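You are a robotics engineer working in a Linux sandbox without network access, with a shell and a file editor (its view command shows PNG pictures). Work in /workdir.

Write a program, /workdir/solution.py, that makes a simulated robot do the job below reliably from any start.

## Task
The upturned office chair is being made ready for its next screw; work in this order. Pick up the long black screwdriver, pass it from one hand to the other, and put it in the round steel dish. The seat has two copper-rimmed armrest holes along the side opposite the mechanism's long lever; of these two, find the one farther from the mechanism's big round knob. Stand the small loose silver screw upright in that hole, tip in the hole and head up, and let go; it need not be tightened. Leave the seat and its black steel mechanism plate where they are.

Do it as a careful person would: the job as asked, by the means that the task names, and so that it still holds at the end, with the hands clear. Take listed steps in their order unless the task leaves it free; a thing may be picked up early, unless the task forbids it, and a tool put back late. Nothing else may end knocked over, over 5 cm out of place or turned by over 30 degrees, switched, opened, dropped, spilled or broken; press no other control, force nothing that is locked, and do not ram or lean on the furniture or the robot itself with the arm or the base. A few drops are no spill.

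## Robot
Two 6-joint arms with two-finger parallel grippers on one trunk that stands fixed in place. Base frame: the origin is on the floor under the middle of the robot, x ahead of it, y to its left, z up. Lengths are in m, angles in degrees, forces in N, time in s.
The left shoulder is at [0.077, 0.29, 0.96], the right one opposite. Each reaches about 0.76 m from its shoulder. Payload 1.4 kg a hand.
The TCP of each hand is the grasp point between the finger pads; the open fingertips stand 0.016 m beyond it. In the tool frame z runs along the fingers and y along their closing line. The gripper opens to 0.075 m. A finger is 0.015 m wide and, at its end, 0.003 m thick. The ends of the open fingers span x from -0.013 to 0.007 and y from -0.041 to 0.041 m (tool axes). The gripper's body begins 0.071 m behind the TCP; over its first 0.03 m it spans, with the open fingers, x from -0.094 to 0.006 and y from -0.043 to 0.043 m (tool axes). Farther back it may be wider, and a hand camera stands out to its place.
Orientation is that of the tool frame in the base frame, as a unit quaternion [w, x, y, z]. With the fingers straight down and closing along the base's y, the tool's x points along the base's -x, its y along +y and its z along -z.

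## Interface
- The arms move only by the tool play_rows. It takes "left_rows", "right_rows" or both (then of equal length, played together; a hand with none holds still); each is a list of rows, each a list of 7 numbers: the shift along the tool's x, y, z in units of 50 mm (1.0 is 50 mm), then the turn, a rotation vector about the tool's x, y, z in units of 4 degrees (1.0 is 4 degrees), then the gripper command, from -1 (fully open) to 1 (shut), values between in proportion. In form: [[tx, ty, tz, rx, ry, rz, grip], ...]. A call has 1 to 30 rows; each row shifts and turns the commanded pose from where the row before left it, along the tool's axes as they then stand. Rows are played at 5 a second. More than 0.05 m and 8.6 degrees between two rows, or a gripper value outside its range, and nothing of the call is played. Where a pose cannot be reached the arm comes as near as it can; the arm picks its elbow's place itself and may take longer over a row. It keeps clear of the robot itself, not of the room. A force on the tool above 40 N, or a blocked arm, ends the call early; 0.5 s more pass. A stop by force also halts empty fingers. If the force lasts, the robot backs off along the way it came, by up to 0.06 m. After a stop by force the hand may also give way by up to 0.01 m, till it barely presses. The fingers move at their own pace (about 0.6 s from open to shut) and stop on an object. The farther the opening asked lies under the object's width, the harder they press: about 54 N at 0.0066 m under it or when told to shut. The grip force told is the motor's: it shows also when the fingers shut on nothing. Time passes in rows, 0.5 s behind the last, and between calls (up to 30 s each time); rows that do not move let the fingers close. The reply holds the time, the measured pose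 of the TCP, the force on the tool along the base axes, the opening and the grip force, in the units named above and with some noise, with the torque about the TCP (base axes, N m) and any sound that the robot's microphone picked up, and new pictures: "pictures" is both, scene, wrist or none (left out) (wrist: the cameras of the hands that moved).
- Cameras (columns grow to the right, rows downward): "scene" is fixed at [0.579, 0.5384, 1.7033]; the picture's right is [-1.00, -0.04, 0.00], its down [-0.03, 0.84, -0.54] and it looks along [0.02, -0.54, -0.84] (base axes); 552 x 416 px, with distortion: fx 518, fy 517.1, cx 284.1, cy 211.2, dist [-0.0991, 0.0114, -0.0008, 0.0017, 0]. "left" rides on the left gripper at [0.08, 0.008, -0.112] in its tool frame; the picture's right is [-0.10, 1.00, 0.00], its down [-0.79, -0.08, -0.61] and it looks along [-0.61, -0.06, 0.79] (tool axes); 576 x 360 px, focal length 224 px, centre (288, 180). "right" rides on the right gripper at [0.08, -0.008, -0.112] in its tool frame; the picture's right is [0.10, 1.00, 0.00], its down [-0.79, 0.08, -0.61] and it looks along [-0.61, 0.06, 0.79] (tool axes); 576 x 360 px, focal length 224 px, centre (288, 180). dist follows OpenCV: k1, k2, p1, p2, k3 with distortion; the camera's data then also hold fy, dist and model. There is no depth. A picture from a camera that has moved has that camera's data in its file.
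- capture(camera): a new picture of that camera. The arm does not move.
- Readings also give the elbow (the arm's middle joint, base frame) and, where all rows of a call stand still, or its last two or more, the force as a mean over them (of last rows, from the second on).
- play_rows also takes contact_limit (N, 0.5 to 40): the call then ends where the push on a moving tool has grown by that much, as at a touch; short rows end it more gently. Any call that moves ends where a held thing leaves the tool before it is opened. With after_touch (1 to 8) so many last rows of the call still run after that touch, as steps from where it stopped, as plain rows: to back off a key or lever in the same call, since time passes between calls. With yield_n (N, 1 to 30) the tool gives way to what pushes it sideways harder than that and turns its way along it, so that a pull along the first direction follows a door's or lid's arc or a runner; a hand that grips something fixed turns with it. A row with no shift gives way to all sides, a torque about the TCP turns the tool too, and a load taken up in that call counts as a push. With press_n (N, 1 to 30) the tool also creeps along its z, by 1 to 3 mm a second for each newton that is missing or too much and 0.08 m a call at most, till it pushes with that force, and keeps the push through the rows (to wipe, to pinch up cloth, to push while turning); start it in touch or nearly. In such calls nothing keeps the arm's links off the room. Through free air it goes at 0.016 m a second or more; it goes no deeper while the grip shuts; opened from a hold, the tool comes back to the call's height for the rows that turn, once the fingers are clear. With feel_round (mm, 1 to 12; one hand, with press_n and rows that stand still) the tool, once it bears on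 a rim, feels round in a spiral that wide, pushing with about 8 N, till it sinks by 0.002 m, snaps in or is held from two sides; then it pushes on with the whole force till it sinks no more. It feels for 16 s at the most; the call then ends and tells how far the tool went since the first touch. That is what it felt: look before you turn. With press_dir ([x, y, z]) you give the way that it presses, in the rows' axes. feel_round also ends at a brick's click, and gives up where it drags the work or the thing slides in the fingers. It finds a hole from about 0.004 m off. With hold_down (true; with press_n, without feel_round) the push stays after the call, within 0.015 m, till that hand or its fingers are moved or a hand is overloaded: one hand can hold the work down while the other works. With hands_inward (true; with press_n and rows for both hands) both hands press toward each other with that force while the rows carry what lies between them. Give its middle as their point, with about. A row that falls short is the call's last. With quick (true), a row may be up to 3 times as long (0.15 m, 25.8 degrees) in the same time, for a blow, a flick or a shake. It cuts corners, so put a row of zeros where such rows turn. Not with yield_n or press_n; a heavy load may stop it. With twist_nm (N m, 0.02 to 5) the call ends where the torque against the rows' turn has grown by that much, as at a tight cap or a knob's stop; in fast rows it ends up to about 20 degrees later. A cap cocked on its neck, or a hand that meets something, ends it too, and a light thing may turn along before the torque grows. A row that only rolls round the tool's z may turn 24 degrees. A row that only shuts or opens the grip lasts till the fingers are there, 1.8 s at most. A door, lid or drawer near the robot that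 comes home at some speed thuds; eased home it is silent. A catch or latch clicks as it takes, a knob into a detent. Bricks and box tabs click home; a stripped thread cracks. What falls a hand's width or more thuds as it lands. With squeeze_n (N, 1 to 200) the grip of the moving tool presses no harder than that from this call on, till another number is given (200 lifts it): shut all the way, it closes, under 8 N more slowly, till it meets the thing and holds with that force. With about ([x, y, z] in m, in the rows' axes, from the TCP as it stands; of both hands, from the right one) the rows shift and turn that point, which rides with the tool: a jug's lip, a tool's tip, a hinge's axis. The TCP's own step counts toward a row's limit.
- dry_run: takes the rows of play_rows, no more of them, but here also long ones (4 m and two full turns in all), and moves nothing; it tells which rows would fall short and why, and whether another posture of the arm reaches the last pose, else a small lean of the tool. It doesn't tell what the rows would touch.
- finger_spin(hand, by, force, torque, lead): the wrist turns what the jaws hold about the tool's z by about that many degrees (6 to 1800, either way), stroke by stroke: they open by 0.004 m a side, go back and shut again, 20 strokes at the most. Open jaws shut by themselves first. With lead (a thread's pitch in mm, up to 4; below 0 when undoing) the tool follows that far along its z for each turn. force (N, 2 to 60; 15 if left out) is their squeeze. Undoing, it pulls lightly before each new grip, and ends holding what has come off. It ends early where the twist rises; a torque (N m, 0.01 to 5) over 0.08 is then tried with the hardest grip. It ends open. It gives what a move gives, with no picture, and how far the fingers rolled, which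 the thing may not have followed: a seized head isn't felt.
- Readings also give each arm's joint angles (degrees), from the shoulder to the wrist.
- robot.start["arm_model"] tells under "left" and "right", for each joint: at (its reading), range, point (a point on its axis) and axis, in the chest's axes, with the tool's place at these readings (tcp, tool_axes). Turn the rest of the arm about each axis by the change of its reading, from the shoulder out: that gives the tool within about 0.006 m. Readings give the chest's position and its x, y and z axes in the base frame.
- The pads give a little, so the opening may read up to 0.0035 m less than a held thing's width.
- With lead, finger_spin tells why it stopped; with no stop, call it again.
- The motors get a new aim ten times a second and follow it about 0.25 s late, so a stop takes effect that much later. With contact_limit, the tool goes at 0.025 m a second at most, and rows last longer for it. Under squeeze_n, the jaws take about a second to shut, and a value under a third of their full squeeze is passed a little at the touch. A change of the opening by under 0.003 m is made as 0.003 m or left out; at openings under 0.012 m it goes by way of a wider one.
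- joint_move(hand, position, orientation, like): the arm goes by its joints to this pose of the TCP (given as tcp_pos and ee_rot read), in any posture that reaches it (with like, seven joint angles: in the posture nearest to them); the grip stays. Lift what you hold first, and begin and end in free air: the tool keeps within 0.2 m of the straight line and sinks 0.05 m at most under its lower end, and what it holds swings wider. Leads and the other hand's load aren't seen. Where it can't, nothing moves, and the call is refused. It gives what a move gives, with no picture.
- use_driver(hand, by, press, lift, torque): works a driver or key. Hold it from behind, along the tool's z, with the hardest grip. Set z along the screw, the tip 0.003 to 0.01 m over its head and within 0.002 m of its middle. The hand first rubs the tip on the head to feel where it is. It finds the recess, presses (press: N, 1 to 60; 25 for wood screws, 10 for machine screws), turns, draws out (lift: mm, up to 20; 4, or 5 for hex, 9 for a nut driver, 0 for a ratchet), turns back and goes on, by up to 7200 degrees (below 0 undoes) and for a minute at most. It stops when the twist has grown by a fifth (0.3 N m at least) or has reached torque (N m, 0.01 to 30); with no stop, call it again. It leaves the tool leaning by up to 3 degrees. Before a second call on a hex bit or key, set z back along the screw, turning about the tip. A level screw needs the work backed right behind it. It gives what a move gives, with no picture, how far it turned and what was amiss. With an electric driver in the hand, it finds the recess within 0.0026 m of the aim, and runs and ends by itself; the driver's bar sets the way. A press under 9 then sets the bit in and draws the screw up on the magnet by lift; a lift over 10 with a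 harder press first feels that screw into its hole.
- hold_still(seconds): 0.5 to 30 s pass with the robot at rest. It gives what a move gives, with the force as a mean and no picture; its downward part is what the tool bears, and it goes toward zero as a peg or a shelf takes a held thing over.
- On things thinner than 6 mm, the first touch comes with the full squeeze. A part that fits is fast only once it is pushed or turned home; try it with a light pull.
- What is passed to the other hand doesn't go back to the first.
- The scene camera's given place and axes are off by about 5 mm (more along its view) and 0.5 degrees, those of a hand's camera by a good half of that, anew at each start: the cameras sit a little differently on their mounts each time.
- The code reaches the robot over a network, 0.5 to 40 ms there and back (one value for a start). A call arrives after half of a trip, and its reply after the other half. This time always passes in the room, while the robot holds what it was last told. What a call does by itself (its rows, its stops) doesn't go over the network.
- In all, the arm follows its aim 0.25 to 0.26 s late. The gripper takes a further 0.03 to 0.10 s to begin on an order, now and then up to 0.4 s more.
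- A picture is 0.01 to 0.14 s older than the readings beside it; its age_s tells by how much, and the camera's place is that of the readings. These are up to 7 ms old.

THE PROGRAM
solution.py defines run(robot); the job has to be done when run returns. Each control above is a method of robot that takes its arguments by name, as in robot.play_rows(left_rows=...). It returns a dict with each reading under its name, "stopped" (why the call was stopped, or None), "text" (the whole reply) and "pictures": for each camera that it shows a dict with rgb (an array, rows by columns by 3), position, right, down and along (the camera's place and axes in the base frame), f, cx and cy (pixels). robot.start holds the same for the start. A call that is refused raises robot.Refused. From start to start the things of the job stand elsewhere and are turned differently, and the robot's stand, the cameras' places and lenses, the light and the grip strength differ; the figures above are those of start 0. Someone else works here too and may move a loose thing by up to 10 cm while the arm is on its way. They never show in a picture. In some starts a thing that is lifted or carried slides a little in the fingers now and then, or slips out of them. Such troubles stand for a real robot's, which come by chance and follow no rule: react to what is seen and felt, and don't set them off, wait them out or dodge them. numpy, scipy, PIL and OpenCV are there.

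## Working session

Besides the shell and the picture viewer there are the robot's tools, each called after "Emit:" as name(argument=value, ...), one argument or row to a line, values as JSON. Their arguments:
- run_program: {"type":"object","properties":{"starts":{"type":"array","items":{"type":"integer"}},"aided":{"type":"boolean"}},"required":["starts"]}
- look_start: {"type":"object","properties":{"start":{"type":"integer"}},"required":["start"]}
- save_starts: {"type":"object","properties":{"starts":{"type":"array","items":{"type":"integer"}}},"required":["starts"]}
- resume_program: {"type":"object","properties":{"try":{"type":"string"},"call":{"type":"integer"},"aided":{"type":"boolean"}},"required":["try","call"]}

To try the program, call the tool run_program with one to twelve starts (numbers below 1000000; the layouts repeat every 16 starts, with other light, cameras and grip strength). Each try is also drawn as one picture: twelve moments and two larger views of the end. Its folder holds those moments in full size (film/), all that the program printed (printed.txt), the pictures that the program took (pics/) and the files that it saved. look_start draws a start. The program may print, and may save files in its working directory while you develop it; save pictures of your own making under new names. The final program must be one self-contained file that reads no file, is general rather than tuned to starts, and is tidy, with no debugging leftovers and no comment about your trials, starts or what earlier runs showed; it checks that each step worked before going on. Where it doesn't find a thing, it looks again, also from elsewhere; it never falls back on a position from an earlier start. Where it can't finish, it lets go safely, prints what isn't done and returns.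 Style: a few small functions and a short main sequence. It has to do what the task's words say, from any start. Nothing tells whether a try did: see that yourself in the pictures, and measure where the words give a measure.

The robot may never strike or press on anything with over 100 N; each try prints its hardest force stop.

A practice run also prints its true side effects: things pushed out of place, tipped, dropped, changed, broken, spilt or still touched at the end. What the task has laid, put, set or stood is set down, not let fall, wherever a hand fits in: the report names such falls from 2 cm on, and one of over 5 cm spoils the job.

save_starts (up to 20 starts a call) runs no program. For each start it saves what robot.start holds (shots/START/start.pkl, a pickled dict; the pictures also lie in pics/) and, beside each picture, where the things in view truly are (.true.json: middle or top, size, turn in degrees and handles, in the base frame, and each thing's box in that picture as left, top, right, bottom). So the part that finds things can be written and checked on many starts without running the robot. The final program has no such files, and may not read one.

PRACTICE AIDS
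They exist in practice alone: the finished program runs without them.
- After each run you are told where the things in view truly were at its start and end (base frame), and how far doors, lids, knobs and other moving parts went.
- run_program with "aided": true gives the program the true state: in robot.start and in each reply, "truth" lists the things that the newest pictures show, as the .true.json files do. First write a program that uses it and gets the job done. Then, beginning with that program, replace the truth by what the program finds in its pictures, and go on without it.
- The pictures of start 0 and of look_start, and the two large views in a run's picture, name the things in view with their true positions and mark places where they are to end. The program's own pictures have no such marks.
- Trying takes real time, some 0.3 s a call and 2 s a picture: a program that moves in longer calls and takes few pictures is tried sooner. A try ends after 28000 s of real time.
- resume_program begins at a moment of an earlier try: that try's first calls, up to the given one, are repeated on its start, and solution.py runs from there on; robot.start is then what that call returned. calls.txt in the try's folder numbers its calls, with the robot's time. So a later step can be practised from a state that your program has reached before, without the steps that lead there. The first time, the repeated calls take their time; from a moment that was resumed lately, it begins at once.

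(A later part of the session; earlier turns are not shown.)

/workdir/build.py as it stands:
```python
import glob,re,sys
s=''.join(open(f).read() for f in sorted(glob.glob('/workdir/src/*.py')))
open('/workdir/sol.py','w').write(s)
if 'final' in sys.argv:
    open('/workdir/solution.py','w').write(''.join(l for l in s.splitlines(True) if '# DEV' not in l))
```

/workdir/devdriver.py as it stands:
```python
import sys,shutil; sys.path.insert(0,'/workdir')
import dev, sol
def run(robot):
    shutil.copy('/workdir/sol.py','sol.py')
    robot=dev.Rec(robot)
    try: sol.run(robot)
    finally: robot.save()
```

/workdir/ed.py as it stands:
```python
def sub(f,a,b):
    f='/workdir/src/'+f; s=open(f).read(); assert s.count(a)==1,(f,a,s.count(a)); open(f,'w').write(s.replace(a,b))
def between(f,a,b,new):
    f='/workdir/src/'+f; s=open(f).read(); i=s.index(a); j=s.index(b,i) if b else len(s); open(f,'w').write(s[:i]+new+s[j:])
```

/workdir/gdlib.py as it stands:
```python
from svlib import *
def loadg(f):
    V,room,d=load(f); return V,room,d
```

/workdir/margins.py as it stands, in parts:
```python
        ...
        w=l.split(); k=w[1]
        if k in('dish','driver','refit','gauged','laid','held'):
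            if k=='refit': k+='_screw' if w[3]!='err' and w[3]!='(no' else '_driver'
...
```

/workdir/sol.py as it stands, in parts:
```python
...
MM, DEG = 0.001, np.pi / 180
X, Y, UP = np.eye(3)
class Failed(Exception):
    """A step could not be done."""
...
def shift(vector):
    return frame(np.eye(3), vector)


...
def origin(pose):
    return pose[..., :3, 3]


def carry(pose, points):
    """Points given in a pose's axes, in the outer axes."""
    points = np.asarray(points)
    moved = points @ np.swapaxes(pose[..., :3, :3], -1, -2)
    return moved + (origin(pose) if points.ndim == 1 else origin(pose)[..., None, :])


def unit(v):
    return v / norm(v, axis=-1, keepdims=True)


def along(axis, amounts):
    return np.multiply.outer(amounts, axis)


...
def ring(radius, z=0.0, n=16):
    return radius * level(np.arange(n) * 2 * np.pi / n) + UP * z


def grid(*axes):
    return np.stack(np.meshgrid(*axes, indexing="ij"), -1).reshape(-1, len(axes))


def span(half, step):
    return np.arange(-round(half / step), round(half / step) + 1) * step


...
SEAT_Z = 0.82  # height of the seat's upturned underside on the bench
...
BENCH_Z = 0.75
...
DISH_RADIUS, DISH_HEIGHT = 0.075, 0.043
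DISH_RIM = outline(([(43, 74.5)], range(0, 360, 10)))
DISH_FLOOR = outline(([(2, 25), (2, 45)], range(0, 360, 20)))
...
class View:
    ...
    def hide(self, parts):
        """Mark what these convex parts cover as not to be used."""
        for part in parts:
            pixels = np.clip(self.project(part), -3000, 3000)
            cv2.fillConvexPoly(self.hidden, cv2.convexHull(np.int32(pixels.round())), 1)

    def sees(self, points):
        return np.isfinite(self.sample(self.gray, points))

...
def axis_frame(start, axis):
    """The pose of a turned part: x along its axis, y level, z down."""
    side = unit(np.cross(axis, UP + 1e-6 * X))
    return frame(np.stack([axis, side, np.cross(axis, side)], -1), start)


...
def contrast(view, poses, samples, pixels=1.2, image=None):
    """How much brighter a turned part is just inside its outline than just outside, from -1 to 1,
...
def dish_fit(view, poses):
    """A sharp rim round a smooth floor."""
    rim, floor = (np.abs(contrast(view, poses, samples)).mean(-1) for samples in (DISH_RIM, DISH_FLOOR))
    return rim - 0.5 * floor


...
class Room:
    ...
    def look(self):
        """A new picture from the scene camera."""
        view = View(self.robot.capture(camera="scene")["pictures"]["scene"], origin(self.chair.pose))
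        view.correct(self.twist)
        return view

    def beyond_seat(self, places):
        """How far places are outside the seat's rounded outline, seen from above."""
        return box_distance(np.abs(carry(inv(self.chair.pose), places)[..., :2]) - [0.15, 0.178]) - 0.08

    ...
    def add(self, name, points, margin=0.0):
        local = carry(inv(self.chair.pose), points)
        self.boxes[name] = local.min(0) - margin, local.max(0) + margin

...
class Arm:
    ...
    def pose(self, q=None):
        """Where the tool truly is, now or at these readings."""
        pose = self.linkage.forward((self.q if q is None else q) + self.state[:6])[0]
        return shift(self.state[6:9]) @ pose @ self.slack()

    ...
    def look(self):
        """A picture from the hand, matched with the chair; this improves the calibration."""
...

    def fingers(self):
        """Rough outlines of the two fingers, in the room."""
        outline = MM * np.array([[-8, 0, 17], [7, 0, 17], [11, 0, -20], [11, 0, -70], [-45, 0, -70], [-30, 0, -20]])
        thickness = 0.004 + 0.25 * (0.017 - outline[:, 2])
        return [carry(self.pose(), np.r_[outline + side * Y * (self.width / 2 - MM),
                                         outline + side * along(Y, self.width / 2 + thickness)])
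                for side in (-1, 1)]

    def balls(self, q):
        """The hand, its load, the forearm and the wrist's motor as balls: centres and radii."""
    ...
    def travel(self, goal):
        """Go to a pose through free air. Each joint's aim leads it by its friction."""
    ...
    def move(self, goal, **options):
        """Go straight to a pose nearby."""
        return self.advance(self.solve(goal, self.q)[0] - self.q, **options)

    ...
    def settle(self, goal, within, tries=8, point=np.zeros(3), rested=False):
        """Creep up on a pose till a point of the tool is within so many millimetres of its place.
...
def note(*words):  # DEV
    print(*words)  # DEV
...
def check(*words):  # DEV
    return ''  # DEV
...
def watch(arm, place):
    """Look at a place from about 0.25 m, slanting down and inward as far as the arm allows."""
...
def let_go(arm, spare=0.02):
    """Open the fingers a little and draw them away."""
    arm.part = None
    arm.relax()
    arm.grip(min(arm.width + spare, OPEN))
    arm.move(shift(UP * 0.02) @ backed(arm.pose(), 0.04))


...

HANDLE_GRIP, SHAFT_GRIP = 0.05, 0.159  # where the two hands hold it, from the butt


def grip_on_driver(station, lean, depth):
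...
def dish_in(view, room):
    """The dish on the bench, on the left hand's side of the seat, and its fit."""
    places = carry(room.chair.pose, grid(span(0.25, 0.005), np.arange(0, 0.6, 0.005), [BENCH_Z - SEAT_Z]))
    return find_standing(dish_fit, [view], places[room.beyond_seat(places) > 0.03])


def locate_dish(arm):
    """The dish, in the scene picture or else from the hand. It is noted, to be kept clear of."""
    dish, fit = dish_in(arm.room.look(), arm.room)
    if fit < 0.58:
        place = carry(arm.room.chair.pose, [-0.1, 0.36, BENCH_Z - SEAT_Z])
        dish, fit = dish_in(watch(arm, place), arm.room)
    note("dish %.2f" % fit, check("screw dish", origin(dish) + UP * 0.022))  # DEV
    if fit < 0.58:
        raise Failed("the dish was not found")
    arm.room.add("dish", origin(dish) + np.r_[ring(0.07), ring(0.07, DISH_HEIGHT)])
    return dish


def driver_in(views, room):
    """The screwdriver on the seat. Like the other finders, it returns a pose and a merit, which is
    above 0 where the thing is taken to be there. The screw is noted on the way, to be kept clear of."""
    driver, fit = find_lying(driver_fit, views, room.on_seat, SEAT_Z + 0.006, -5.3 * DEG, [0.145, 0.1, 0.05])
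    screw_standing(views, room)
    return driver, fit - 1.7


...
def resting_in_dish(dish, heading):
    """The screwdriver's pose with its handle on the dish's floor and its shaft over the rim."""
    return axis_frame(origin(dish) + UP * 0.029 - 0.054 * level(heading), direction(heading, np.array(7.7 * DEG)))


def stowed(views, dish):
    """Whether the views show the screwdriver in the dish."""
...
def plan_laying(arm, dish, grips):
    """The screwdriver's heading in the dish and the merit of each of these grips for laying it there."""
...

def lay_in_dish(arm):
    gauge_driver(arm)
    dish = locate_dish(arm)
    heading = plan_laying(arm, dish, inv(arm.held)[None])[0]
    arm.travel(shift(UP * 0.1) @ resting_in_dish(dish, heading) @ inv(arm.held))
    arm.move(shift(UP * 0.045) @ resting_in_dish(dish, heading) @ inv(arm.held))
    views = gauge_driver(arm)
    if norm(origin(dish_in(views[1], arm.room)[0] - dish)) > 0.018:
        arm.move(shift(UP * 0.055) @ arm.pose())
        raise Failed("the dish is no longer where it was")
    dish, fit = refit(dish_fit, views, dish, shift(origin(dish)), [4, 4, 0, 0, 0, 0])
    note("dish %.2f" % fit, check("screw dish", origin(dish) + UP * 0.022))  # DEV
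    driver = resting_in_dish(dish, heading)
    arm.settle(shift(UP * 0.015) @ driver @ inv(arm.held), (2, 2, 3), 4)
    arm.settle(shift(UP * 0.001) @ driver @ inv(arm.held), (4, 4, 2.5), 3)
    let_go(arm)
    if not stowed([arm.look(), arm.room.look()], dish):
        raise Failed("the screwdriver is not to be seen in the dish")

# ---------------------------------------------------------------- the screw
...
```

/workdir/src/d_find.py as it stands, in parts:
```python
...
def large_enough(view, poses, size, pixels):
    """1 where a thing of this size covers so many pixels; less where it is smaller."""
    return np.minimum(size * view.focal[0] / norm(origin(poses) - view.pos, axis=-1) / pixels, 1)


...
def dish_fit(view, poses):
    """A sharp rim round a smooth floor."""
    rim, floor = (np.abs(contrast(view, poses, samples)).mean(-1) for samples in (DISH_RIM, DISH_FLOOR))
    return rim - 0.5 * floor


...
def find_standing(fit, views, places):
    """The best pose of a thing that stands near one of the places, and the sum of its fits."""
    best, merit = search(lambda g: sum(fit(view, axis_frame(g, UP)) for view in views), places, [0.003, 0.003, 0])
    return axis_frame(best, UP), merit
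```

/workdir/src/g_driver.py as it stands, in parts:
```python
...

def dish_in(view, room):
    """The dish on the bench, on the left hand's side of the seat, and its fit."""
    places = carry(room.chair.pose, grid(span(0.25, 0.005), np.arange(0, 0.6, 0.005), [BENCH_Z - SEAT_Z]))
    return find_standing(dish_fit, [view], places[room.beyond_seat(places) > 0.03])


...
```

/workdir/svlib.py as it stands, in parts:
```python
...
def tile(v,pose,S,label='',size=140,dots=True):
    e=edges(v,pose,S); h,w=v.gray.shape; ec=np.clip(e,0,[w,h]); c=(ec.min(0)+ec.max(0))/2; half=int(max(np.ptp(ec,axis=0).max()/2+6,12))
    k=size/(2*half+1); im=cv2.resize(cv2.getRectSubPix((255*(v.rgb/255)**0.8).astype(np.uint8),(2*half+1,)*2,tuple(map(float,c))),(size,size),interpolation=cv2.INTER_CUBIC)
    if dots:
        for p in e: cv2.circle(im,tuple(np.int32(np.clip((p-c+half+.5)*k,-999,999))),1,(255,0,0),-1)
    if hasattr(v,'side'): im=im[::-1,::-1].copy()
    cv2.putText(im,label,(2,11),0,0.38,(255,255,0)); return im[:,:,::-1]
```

View /workdir/viz/m.png

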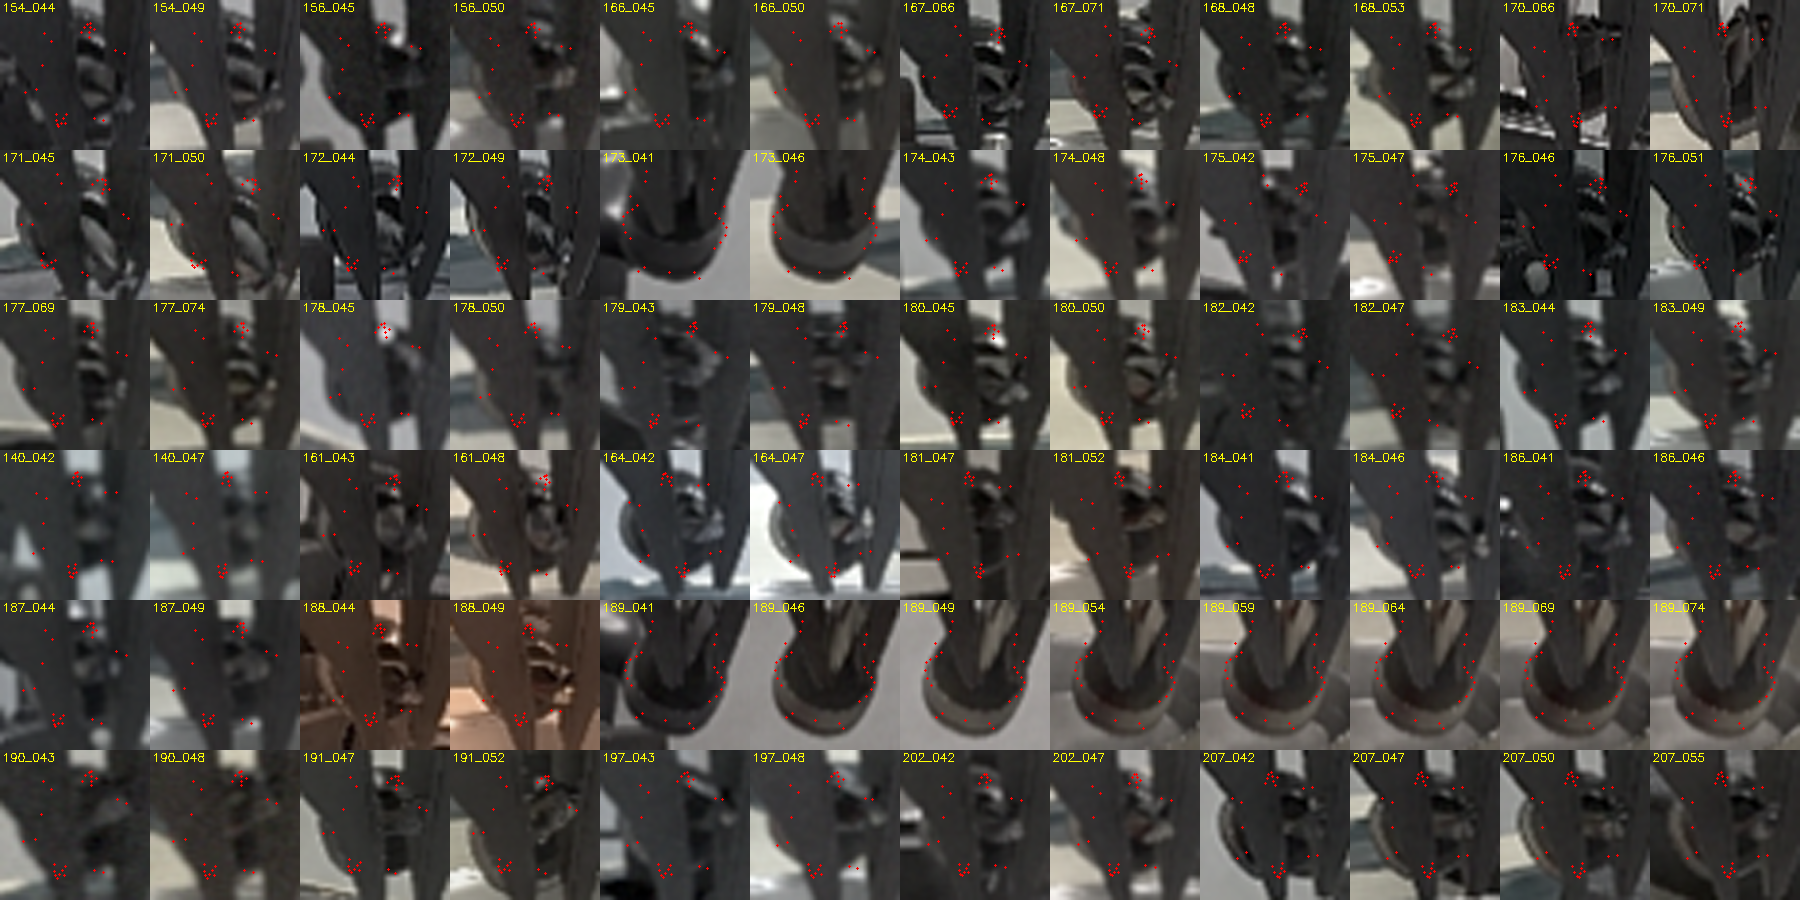

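```bash
cd /workdir; cat >> gdlib.py <<'E'
def hide_balls(v,balls):
    for c,r in balls:
        v.hide(c[:,None]+r[:,None,None]*(ring(1.0)@v.axes.T))
def seconds():
    F=sorted(glob.glob('gd/*.pkl')); out=[]
    for f in F:
        V,room,d=loadg(f)
        if d['side']=='left' and d['dish'] and norm((origin(d['hand'])-d['dish'][0])[:2])<0.14 and d['hand'][2,3]<0.9: yield f,V,room,d
E
cat > t42.py <<'E'
from gdlib import *
ims=[]
for f,V,room,d in seconds():
    v=V[1]; dish=axis_frame(d['dish'][0]-UP*0.022,UP)
    f0=dish_fit(v,dish[None])[0]; b,fb=dish_in(v,room)
    hide_balls(v,d['balls'])
    rim=carry(shift(origin(dish)),ring(0.0745,0.043,36)); share=v.sees(rim).mean()
    c=np.abs(contrast(v,dish[None],DISH_RIM))[0]
    w=V[0]; ch=np.abs(contrast(w,dish[None],DISH_RIM))[0]
    print(f[3:-4],'fit %.2f best %.2f off %.0f share %.2f visible mean %.2f | hand %.2f rim %.2f'%(f0,fb,norm(origin(b-dish))/MM,share,c.sum()/max((c>0).sum(),1),dish_fit(w,dish[None])[0],ch.mean()))
    v.rgb[v.hidden>0]*=[1,1,0.6]; v.rgb[v.hidden>0]+=[0,0,60]; v.rgb=np.clip(v.rgb,0,255)
    ims+=[tile(v,dish,DISH_RIM,f[12:-4],150),tile(w,dish,DISH_RIM,'',150)]
while len(ims)%12: ims.append(ims[0]*0)
cv2.imwrite('viz/m.png',np.vstack([np.hstack(ims[i:i+12]) for i in range(0,len(ims),12)]))
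E
python3 t42.py
```

```text
034_start154_049 fit 0.66 best 0.69 off 3 share 0.94 visible mean 0.83 | hand 0.57 rim 0.71
034_start156_050 fit 0.51 best 0.66 off 6 share 0.97 visible mean 0.71 | hand 0.65 rim 0.79
034_start166_050 fit 0.70 best 0.74 off 1 share 1.00 visible mean 0.87 | hand 0.56 rim 0.70
034_start167_071 fit 0.60 best 0.63 off 2 share 0.97 visible mean 0.74 | hand 0.54 rim 0.65
034_start168_053 fit 0.71 best 0.72 off 4 share 0.94 visible mean 0.92 | hand 0.39 rim 0.58
034_start170_071 fit 0.75 best 0.78 off 2 share 0.94 visible mean 0.93 | hand 0.49 rim 0.66
034_start171_050 fit 0.55 best 0.68 off 4 share 1.00 visible mean 0.72 | hand 0.11 rim 0.25
035_start172_049 fit 0.55 best 0.68 off 4 share 0.94 visible mean 0.72 | hand 0.58 rim 0.70
035_start173_046 fit 0.63 best 0.70 off 4 share 0.97 visible mean 0.77 | hand 0.54 rim 0.66
035_start174_048 fit 0.49 best 0.65 off 7 share 0.92 visible mean 0.63 | hand 0.60 rim 0.73
035_start175_047 fit 0.56 best 0.71 off 4 share 0.94 visible mean 0.69 | hand 0.67 rim 0.81
035_start176_051 fit 0.62 best 0.76 off 2 share 0.94 visible mean 0.80 | hand 0.50 rim 0.66
035_start177_074 fit 0.64 best 0.65 off 0 share 0.89 visible mean 0.80 | hand 0.18 rim 0.28
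035_start178_050 fit 0.58 best 0.69 off 4 share 1.00 visible mean 0.76 | hand 0.33 rim 0.45
035_start179_048 fit 0.70 best 0.81 off 2 share 0.94 visible mean 0.79 | hand 0.65 rim 0.83
035_start180_050 fit 0.66 best 0.72 off 1 share 0.97 visible mean 0.80 | hand 0.21 rim 0.29
035_start182_047 fit 0.66 best 0.67 off 0 share 0.92 visible mean 0.84 | hand 0.63 rim 0.76
035_start183_049 fit 0.58 best 0.71 off 5 share 0.94 visible mean 0.77 | hand 0.28 rim 0.39
036_start140_047 fit 0.61 best 0.70 off 3 share 0.94 visible mean 0.77 | hand 0.56 rim 0.64
036_start161_048 fit 0.63 best 0.65 off 2 share 1.00 visible mean 0.82 | hand 0.53 rim 0.63
036_start164_047 fit 0.59 best 0.60 off 0 share 1.00 visible mean 0.79 | hand 0.49 rim 0.56
036_start181_052 fit 0.62 best 0.62 off 0 share 1.00 visible mean 0.77 | hand 0.53 rim 0.65
037_start184_046 fit 0.66 best 0.78 off 4 share 1.00 visible mean 0.73 | hand 0.55 rim 0.72
037_start186_041 fit 0.70 best 0.74 off 2 share 1.00 visible mean 0.85 | hand 0.22 rim 0.22
037_start186_046 fit 0.51 best 0.58 off 3 share 0.78 visible mean 0.79 | hand 0.58 rim 0.74
037_start187_049 fit 0.56 best 0.63 off 3 share 0.97 visible mean 0.69 | hand 0.46 rim 0.58
037_start188_049 fit 0.70 best 0.76 off 2 share 0.97 visible mean 0.86 | hand 0.72 rim 0.81
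037_start189_046 fit 0.40 best 0.48 off 188 share 0.56 visible mean 0.90 | hand 0.44 rim 0.51
037_start190_048 fit 0.54 best 0.63 off 3 share 0.94 visible mean 0.73 | hand 0.54 rim 0.66
037_start191_052 fit 0.59 best 0.73 off 3 share 0.94 visible mean 0.71 | hand 0.55 rim 0.71
037_start197_048 fit 0.64 best 0.74 off 2 share 0.94 visible mean 0.77 | hand 0.55 rim 0.68
037_start202_042 fit 0.78 best 0.80 off 2 share 1.00 visible mean 0.88 | hand 0.26 rim 0.26
037_start202_047 fit 0.75 best 0.77 off 1 share 0.97 visible mean 0.94 | hand 0.53 rim 0.66
037_start207_047 fit 0.34 best 0.51 off 19 share 0.44 visible mean 0.71 | hand 0.61 rim 0.77
037_start207_050 fit 0.49 best 0.55 off 2 share 0.69 visible mean 0.79 | hand 0.61 rim 0.77
037_start207_055 fit 0.37 best 0.45 off 4 share 0.53 visible mean 0.78 | hand 0.69 rim 0.84
037_start207_060 fit 0.38 best 0.45 off 4 share 0.53 visible mean 0.78 | hand 0.58 rim 0.76
037_start207_067 fit 0.38 best 0.49 off 27 share 0.53 visible mean 0.79 | hand 0.65 rim 0.80
037_start207_075 fit 0.29 best 0.51 off 137 share 0.58 visible mean 0.71 | hand 0.69 rim 0.84
037_start207_083 fit 0.33 best 0.43 off 109 share 0.50 visible mean 0.75 | hand 0.71 rim 0.86
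037_start207_091 fit 0.33 best 0.50 off 93 share 0.47 visible mean 0.71 | hand 0.57 rim 0.71
037_start213_048 fit 0.72 best 0.80 off 2 share 0.92 visible mean 0.88 | hand 0.65 rim 0.75
037_start218_048 fit 0.68 best 0.75 off 2 share 1.00 visible mean 0.81 | hand 0.54 rim 0.68
```

View /workdir/viz/m.png

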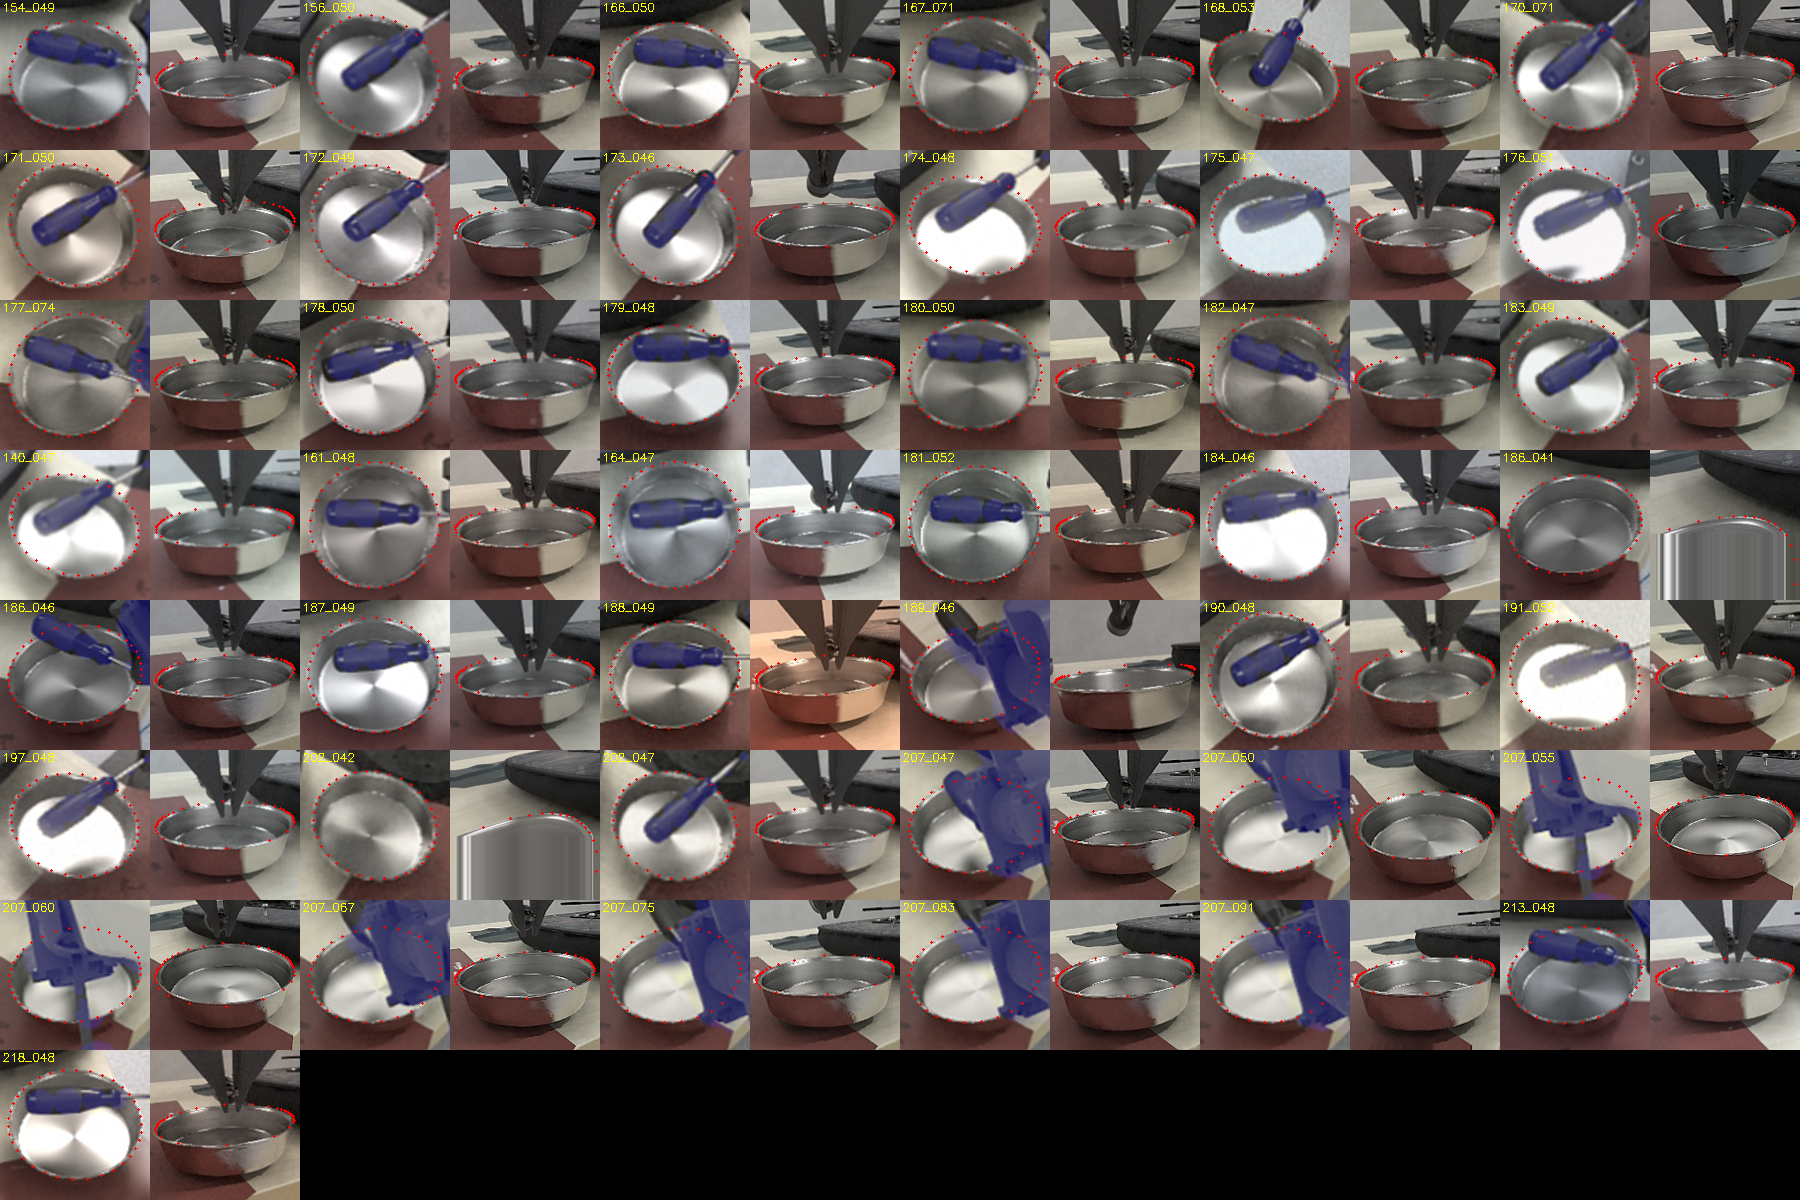

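```bash
cd /workdir; cp -r src src_bak_037; cat > e1.py <<'E'
from ed import *
sub('d_find.py','''    """A sharp rim round a smooth floor."""
    rim, floor = (np.abs(contrast(view, poses, samples)).mean(-1) for samples in (DISH_RIM, DISH_FLOOR))
    return rim - 0.5 * floor
''','''    """A sharp rim round a smooth floor. Seen edge-on, it counts for little."""
    rim, floor = (np.abs(contrast(view, poses, samples)).mean(-1) for samples in (DISH_RIM, DISH_FLOOR))
    steepness = unit(view.pos - carry(poses, X * DISH_HEIGHT))[:, 2]
    return (rim - 0.5 * floor) * large_enough(view, poses, 2 * DISH_RADIUS * steepness, 30)
''')
sub('g_driver.py','''def dish_in(view, room):
    """The dish on the bench, on the left hand's side of the seat, and its fit."""''','''def dish_in(views, room):
    """The dish on the bench, on the left hand's side of the seat, and the sum of its fits."""''')
sub('g_driver.py','find_standing(dish_fit, [view], places','find_standing(dish_fit, views, places')
E
PYTHONPATH=/workdir python3 e1.py; python3 build.py; cat > t43.py <<'E'
from gdlib import *
import time
for f in sorted(glob.glob('gd/*.pkl')):
    V,room,d=loadg(f)
    if d['side']!='left' or not d['dish']: continue
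    if not (norm((origin(d['hand'])-d['dish'][0])[:2])<0.14 or '189' in f or '207' in f): continue
    t=d['dish'][0]-UP*0.022; o=f[3:-4]
    for hide in 0,1:
        if hide: hide_balls(V[1],d['balls'])
        t0=time.time(); b,fb=dish_in(V,room); t0=time.time()-t0
        places = carry(room.chair.pose, grid(span(0.25, 0.005), np.arange(0, 0.6, 0.005), [BENCH_Z - SEAT_Z]))
        places=places[(room.beyond_seat(places) > 0.03)&(norm(places-t,axis=1)>0.03)]
        w,fw=find_standing(dish_fit,V,places)
        o+=' | %.2f (%.2f %.2f) off %3.0f  other %.2f at %3.0f'%(fb,*[dish_fit(v,b[None])[0] for v in V],norm(origin(b)-t)/MM,fw,norm(origin(w)-t)/MM)
    print(o,'%.1fs'%t0,flush=True)
E
python3 t43.py
```

```text
034_start154_049 | 1.25 (0.57 0.68) off   1  other 0.64 at  42 | 1.24 (0.58 0.66) off   0  other 0.69 at  27 0.6s
034_start156_050 | 1.28 (0.62 0.66) off   5  other 0.74 at 129 | 1.35 (0.63 0.72) off   4  other 0.79 at  17 0.6s
034_start166_050 | 1.31 (0.58 0.74) off   1  other 0.76 at  75 | 1.33 (0.58 0.75) off   1  other 0.69 at  75 0.6s
034_start167_071 | 1.25 (0.63 0.63) off   1  other 0.62 at 111 | 1.29 (0.62 0.67) off   1  other 0.84 at  11 0.6s
034_start168_053 | 1.14 (0.44 0.70) off   1  other 0.65 at 127 | 1.15 (0.44 0.71) off   1  other 0.65 at 127 0.6s
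034_start170_071 | 1.35 (0.58 0.77) off   2  other 0.66 at  78 | 1.40 (0.58 0.82) off   2  other 0.82 at  19 0.6s
034_start171_050 | 0.76 (0.08 0.68) off   4  other 0.70 at 104 | 0.85 (0.18 0.67) off   2  other 0.66 at 120 0.6s
035_start172_049 | 1.21 (0.64 0.57) off   2  other 0.73 at 117 | 1.29 (0.63 0.66) off   2  other 0.70 at  52 0.6s
035_start173_046 | 1.22 (0.57 0.66) off   1  other 0.86 at  24 | 1.24 (0.57 0.67) off   1  other 0.86 at  24 0.6s
035_start174_048 | 1.27 (0.67 0.60) off   3  other 0.75 at 143 | 1.28 (0.67 0.61) off   3  other 0.75 at 143 0.6s
035_start175_047 | 1.33 (0.68 0.65) off   2  other 0.75 at 141 | 1.34 (0.69 0.65) off   2  other 0.99 at  13 0.6s
035_start176_051 | 1.16 (0.43 0.73) off   1  other 0.69 at 125 | 1.24 (0.56 0.68) off   1  other 0.66 at 127 0.6s
035_start177_074 | 0.84 (0.20 0.65) off   1  other 0.65 at 125 | 0.85 (0.19 0.66) off   1  other 0.58 at  23 0.6s
035_start178_050 | 1.00 (0.40 0.59) off   1  other 0.65 at 133 | 1.09 (0.40 0.69) off   1  other 0.65 at  71 0.6s
035_start179_048 | 1.47 (0.68 0.78) off   2  other 0.94 at   9 | 1.43 (0.69 0.74) off   2  other 0.68 at 109 0.6s
035_start180_050 | 0.94 (0.22 0.72) off   1  other 0.64 at  25 | 0.93 (0.21 0.72) off   1  other 0.57 at  49 0.6s
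035_start182_047 | 1.29 (0.62 0.67) off   0  other 0.65 at 128 | 1.34 (0.63 0.71) off   0  other 0.68 at  20 0.6s
035_start183_049 | 1.25 (0.56 0.69) off   2  other 0.68 at 133 | 1.28 (0.56 0.72) off   2  other 1.06 at   9 0.6s
036_start140_047 | 1.28 (0.59 0.69) off   2  other 0.65 at 125 | 1.33 (0.59 0.74) off   2  other 0.66 at  25 0.6s
036_start161_048 | 1.16 (0.53 0.64) off   0  other 0.69 at 148 | 1.25 (0.53 0.72) off   0  other 0.57 at  60 0.6s
036_start164_047 | 1.09 (0.49 0.59) off   1  other 0.57 at 116 | 1.19 (0.50 0.70) off   1  other 0.93 at  10 0.6s
036_start181_052 | 1.17 (0.58 0.60) off   2  other 0.64 at 145 | 1.22 (0.53 0.68) off   0  other 0.59 at 148 0.6s
037_start184_046 | 1.28 (0.53 0.75) off   2  other 0.65 at 104 | 1.28 (0.55 0.73) off   1  other 0.62 at 104 0.6s
037_start186_041 | 0.94 (0.23 0.71) off   0  other 0.56 at 168 | 0.94 (0.22 0.72) off   1  other 0.56 at 168 0.6s
037_start186_046 | 1.15 (0.59 0.55) off   2  other 0.79 at  20 | 1.05 (0.59 0.46) off   2  other 0.65 at  19 0.7s
037_start187_049 | 1.08 (0.47 0.61) off   1  other 0.61 at 126 | 1.06 (0.47 0.58) off   1  other 0.63 at  60 0.6s
037_start188_049 | 1.44 (0.71 0.72) off   1  other 0.70 at  73 | 1.45 (0.71 0.74) off   1  other 0.69 at  20 0.6s
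037_start189_041 | 0.71 (0.00 0.71) off   1  other 0.49 at 185 | 0.71 (0.00 0.71) off   1  other 0.49 at 185 0.6s
037_start189_046 | 0.68 (0.27 0.41) off   5  other 0.64 at 142 | 0.69 (0.27 0.42) off   1  other 0.53 at 193 0.6s
037_start189_049 | 1.05 (0.59 0.46) off   3  other 0.74 at  28 | 0.98 (0.59 0.39) off   3  other 0.65 at  28 0.6s
037_start189_054 | 0.95 (0.47 0.49) off   2  other 0.74 at 169 | 0.90 (0.46 0.44) off   1  other 0.60 at  66 0.6s
037_start189_059 | 1.06 (0.54 0.52) off   2  other 0.77 at 169 | 0.99 (0.55 0.44) off   2  other 0.59 at 189 0.6s
037_start189_064 | 1.05 (0.54 0.51) off   2  other 0.74 at 170 | 0.98 (0.54 0.44) off   2  other 0.59 at 194 0.6s
037_start189_069 | 0.98 (0.46 0.52) off   2  other 0.75 at 169 | 0.91 (0.46 0.44) off   1  other 0.60 at 145 0.6s
037_start189_074 | 0.99 (0.48 0.51) off   2  other 0.73 at 170 | 0.94 (0.50 0.44) off   0  other 0.61 at 145 0.6s
037_start190_048 | 1.17 (0.56 0.61) off   3  other 0.66 at 111 | 1.23 (0.55 0.67) off   3  other 0.61 at  88 0.6s
037_start191_052 | 1.27 (0.57 0.71) off   3  other 0.78 at  24 | 1.30 (0.57 0.74) off   2  other 0.80 at  23 0.6s
037_start197_048 | 1.31 (0.58 0.73) off   2  other 0.68 at 143 | 1.34 (0.58 0.76) off   2  other 0.65 at  75 0.6s
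037_start202_042 | 1.06 (0.30 0.76) off   1  other 0.53 at 209 | 1.06 (0.30 0.76) off   1  other 0.53 at 209 0.6s
037_start202_047 | 1.31 (0.57 0.73) off   1  other 0.68 at 124 | 1.39 (0.58 0.82) off   1  other 0.94 at  13 0.6s
037_start207_042 | 1.02 (0.40 0.63) off   1  other 0.61 at  69 | 1.02 (0.40 0.63) off   1  other 0.61 at  69 0.6s
037_start207_047 | 1.10 (0.68 0.42) off   5  other 0.85 at 150 | 0.96 (0.69 0.27) off   2  other 0.60 at  28 0.6s
037_start207_050 | 1.16 (0.66 0.50) off   3  other 0.74 at  28 | 1.07 (0.66 0.41) off   3  other 0.65 at  26 0.6s
037_start207_055 | 1.10 (0.74 0.37) off   1  other 0.66 at  64 | 1.05 (0.75 0.30) off   4  other 0.57 at 297 0.7s
037_start207_060 | 1.09 (0.71 0.38) off   2  other 0.63 at  66 | 1.00 (0.70 0.31) off   1  other 0.55 at 297 0.7s
037_start207_067 | 1.05 (0.67 0.38) off   1  other 0.71 at  27 | 0.96 (0.66 0.30) off   0  other 0.62 at 123 0.7s
037_start207_070 | 1.26 (0.67 0.59) off   0  other 0.77 at  29 | 1.18 (0.67 0.51) off   0  other 0.62 at  29 0.6s
037_start207_075 | 1.01 (0.72 0.29) off   0  other 0.74 at  28 | 1.02 (0.69 0.33) off   1  other 0.65 at  17 0.7s
037_start207_078 | 1.20 (0.72 0.49) off   2  other 0.76 at  37 | 1.08 (0.72 0.37) off   2  other 0.65 at 140 0.6s
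037_start207_083 | 1.07 (0.72 0.34) off   1  other 0.72 at  28 | 1.01 (0.73 0.28) off   1  other 0.66 at  28 0.7s
037_start207_086 | 1.21 (0.58 0.63) off   2  other 0.80 at  28 | 1.01 (0.65 0.37) off   2  other 0.65 at  28 0.6s
037_start207_091 | 1.05 (0.73 0.32) off   3  other 0.72 at  30 | 0.99 (0.73 0.26) off   2  other 0.59 at  27 0.7s
037_start213_048 | 1.39 (0.64 0.75) off   1  other 0.66 at 140 | 1.37 (0.62 0.75) off   2  other 0.70 at  20 0.7s
037_start218_048 | 1.33 (0.61 0.71) off   2  other 0.68 at  99 | 1.33 (0.61 0.72) off   2  other 0.66 at 100 0.6s
```

```bash
cd /workdir; cat > e2.py <<'E'
from ed import *
sub('e_arm.py','''    def fingers(self):
''','''    def overview(self):
        """A picture from the scene camera, without what this arm covers."""
        view = self.room.look()
        centres, radii = self.balls(self.q)
        view.hide(centres[:, None] + along(ring(1) @ view.axes.T, radii))
        return view

    def fingers(self):
''')
between('g_driver.py','def locate_dish(arm):','def driver_in(','''def locate_dish(arm):
    """The dish, in the scene picture or else with the hand's help. It is noted, to be kept clear of."""
    for place in None, *carry(arm.room.chair.pose, BENCH_LOOKOUTS):
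        close = [] if place is None else [watch(arm, place)]
        dish, fit = dish_in(close + [arm.overview()], arm.room)
        note("dish %.2f" % fit, len(close), check("screw dish", origin(dish) + UP * 0.022))  # DEV
        if fit > (0.8 if close else 0.58):
            arm.room.add("dish", origin(dish) + np.r_[ring(0.07), ring(0.07, DISH_HEIGHT)])
            return dish
    raise Failed("the dish was not found")


''')
sub('g_driver.py','''HANDLE_GRIP, SHAFT_GRIP = 0.05, 0.159  # where the two hands hold it, from the butt
''','''HANDLE_GRIP, SHAFT_GRIP = 0.05, 0.159  # where the two hands hold it, from the butt
BENCH_LOOKOUTS = [[-0.1, 0.36, -0.07], [0, 0.32, -0.07], [-0.14, 0.46, -0.07]]  # in the chair's frame
''')
between('g_driver.py','def lay_in_dish(arm):',None,'''def lay_in_dish(arm):
    """Bring the screwdriver over the dish, see that this is still there, and lower it in."""
    dish = locate_dish(arm)
    heading = plan_laying(arm, dish, inv(arm.held)[None])[0]
    arm.travel(shift(UP * 0.1) @ resting_in_dish(dish, heading) @ inv(arm.held))
    arm.move(shift(UP * 0.045) @ resting_in_dish(dish, heading) @ inv(arm.held))
    views = [arm.look(), arm.overview()]
    dish, fit = find_standing(dish_fit, views, origin(dish) + grid(span(0.006, 0.002), span(0.006, 0.002), [0]))
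    note("below %.2f" % fit, views[0].marks_seen, check("screw dish", origin(dish) + UP * 0.022), check("black screwdriver", carry(arm.pose() @ arm.held, X * 0.093)))  # DEV
    if dish_in(views, arm.room)[1] > fit + 0.15:
        arm.move(shift(UP * 0.055) @ arm.pose())
        raise Failed("the dish is no longer where it was")
    driver = resting_in_dish(dish, heading)
    arm.settle(shift(UP * 0.015) @ driver @ inv(arm.held), (2, 2, 3), 4)
    arm.settle(shift(UP * 0.001) @ driver @ inv(arm.held), (4, 4, 2.5), 3)
    let_go(arm)
    if not stowed([arm.look(), arm.room.look()], dish):
        raise Failed("the screwdriver is not to be seen in the dish")
''')
E
PYTHONPATH=/workdir python3 e2.py; python3 build.py; python3 -c "
import sol,numpy as np
print(sol.along(sol.ring(1),np.array([1,2,3.])).shape)"; sed -i "s/if k in('dish','driver'/if k in('dish','below','driver'/" margins.py; cp devdriver.py solution.py
```

```text
(3, 16, 3)
```

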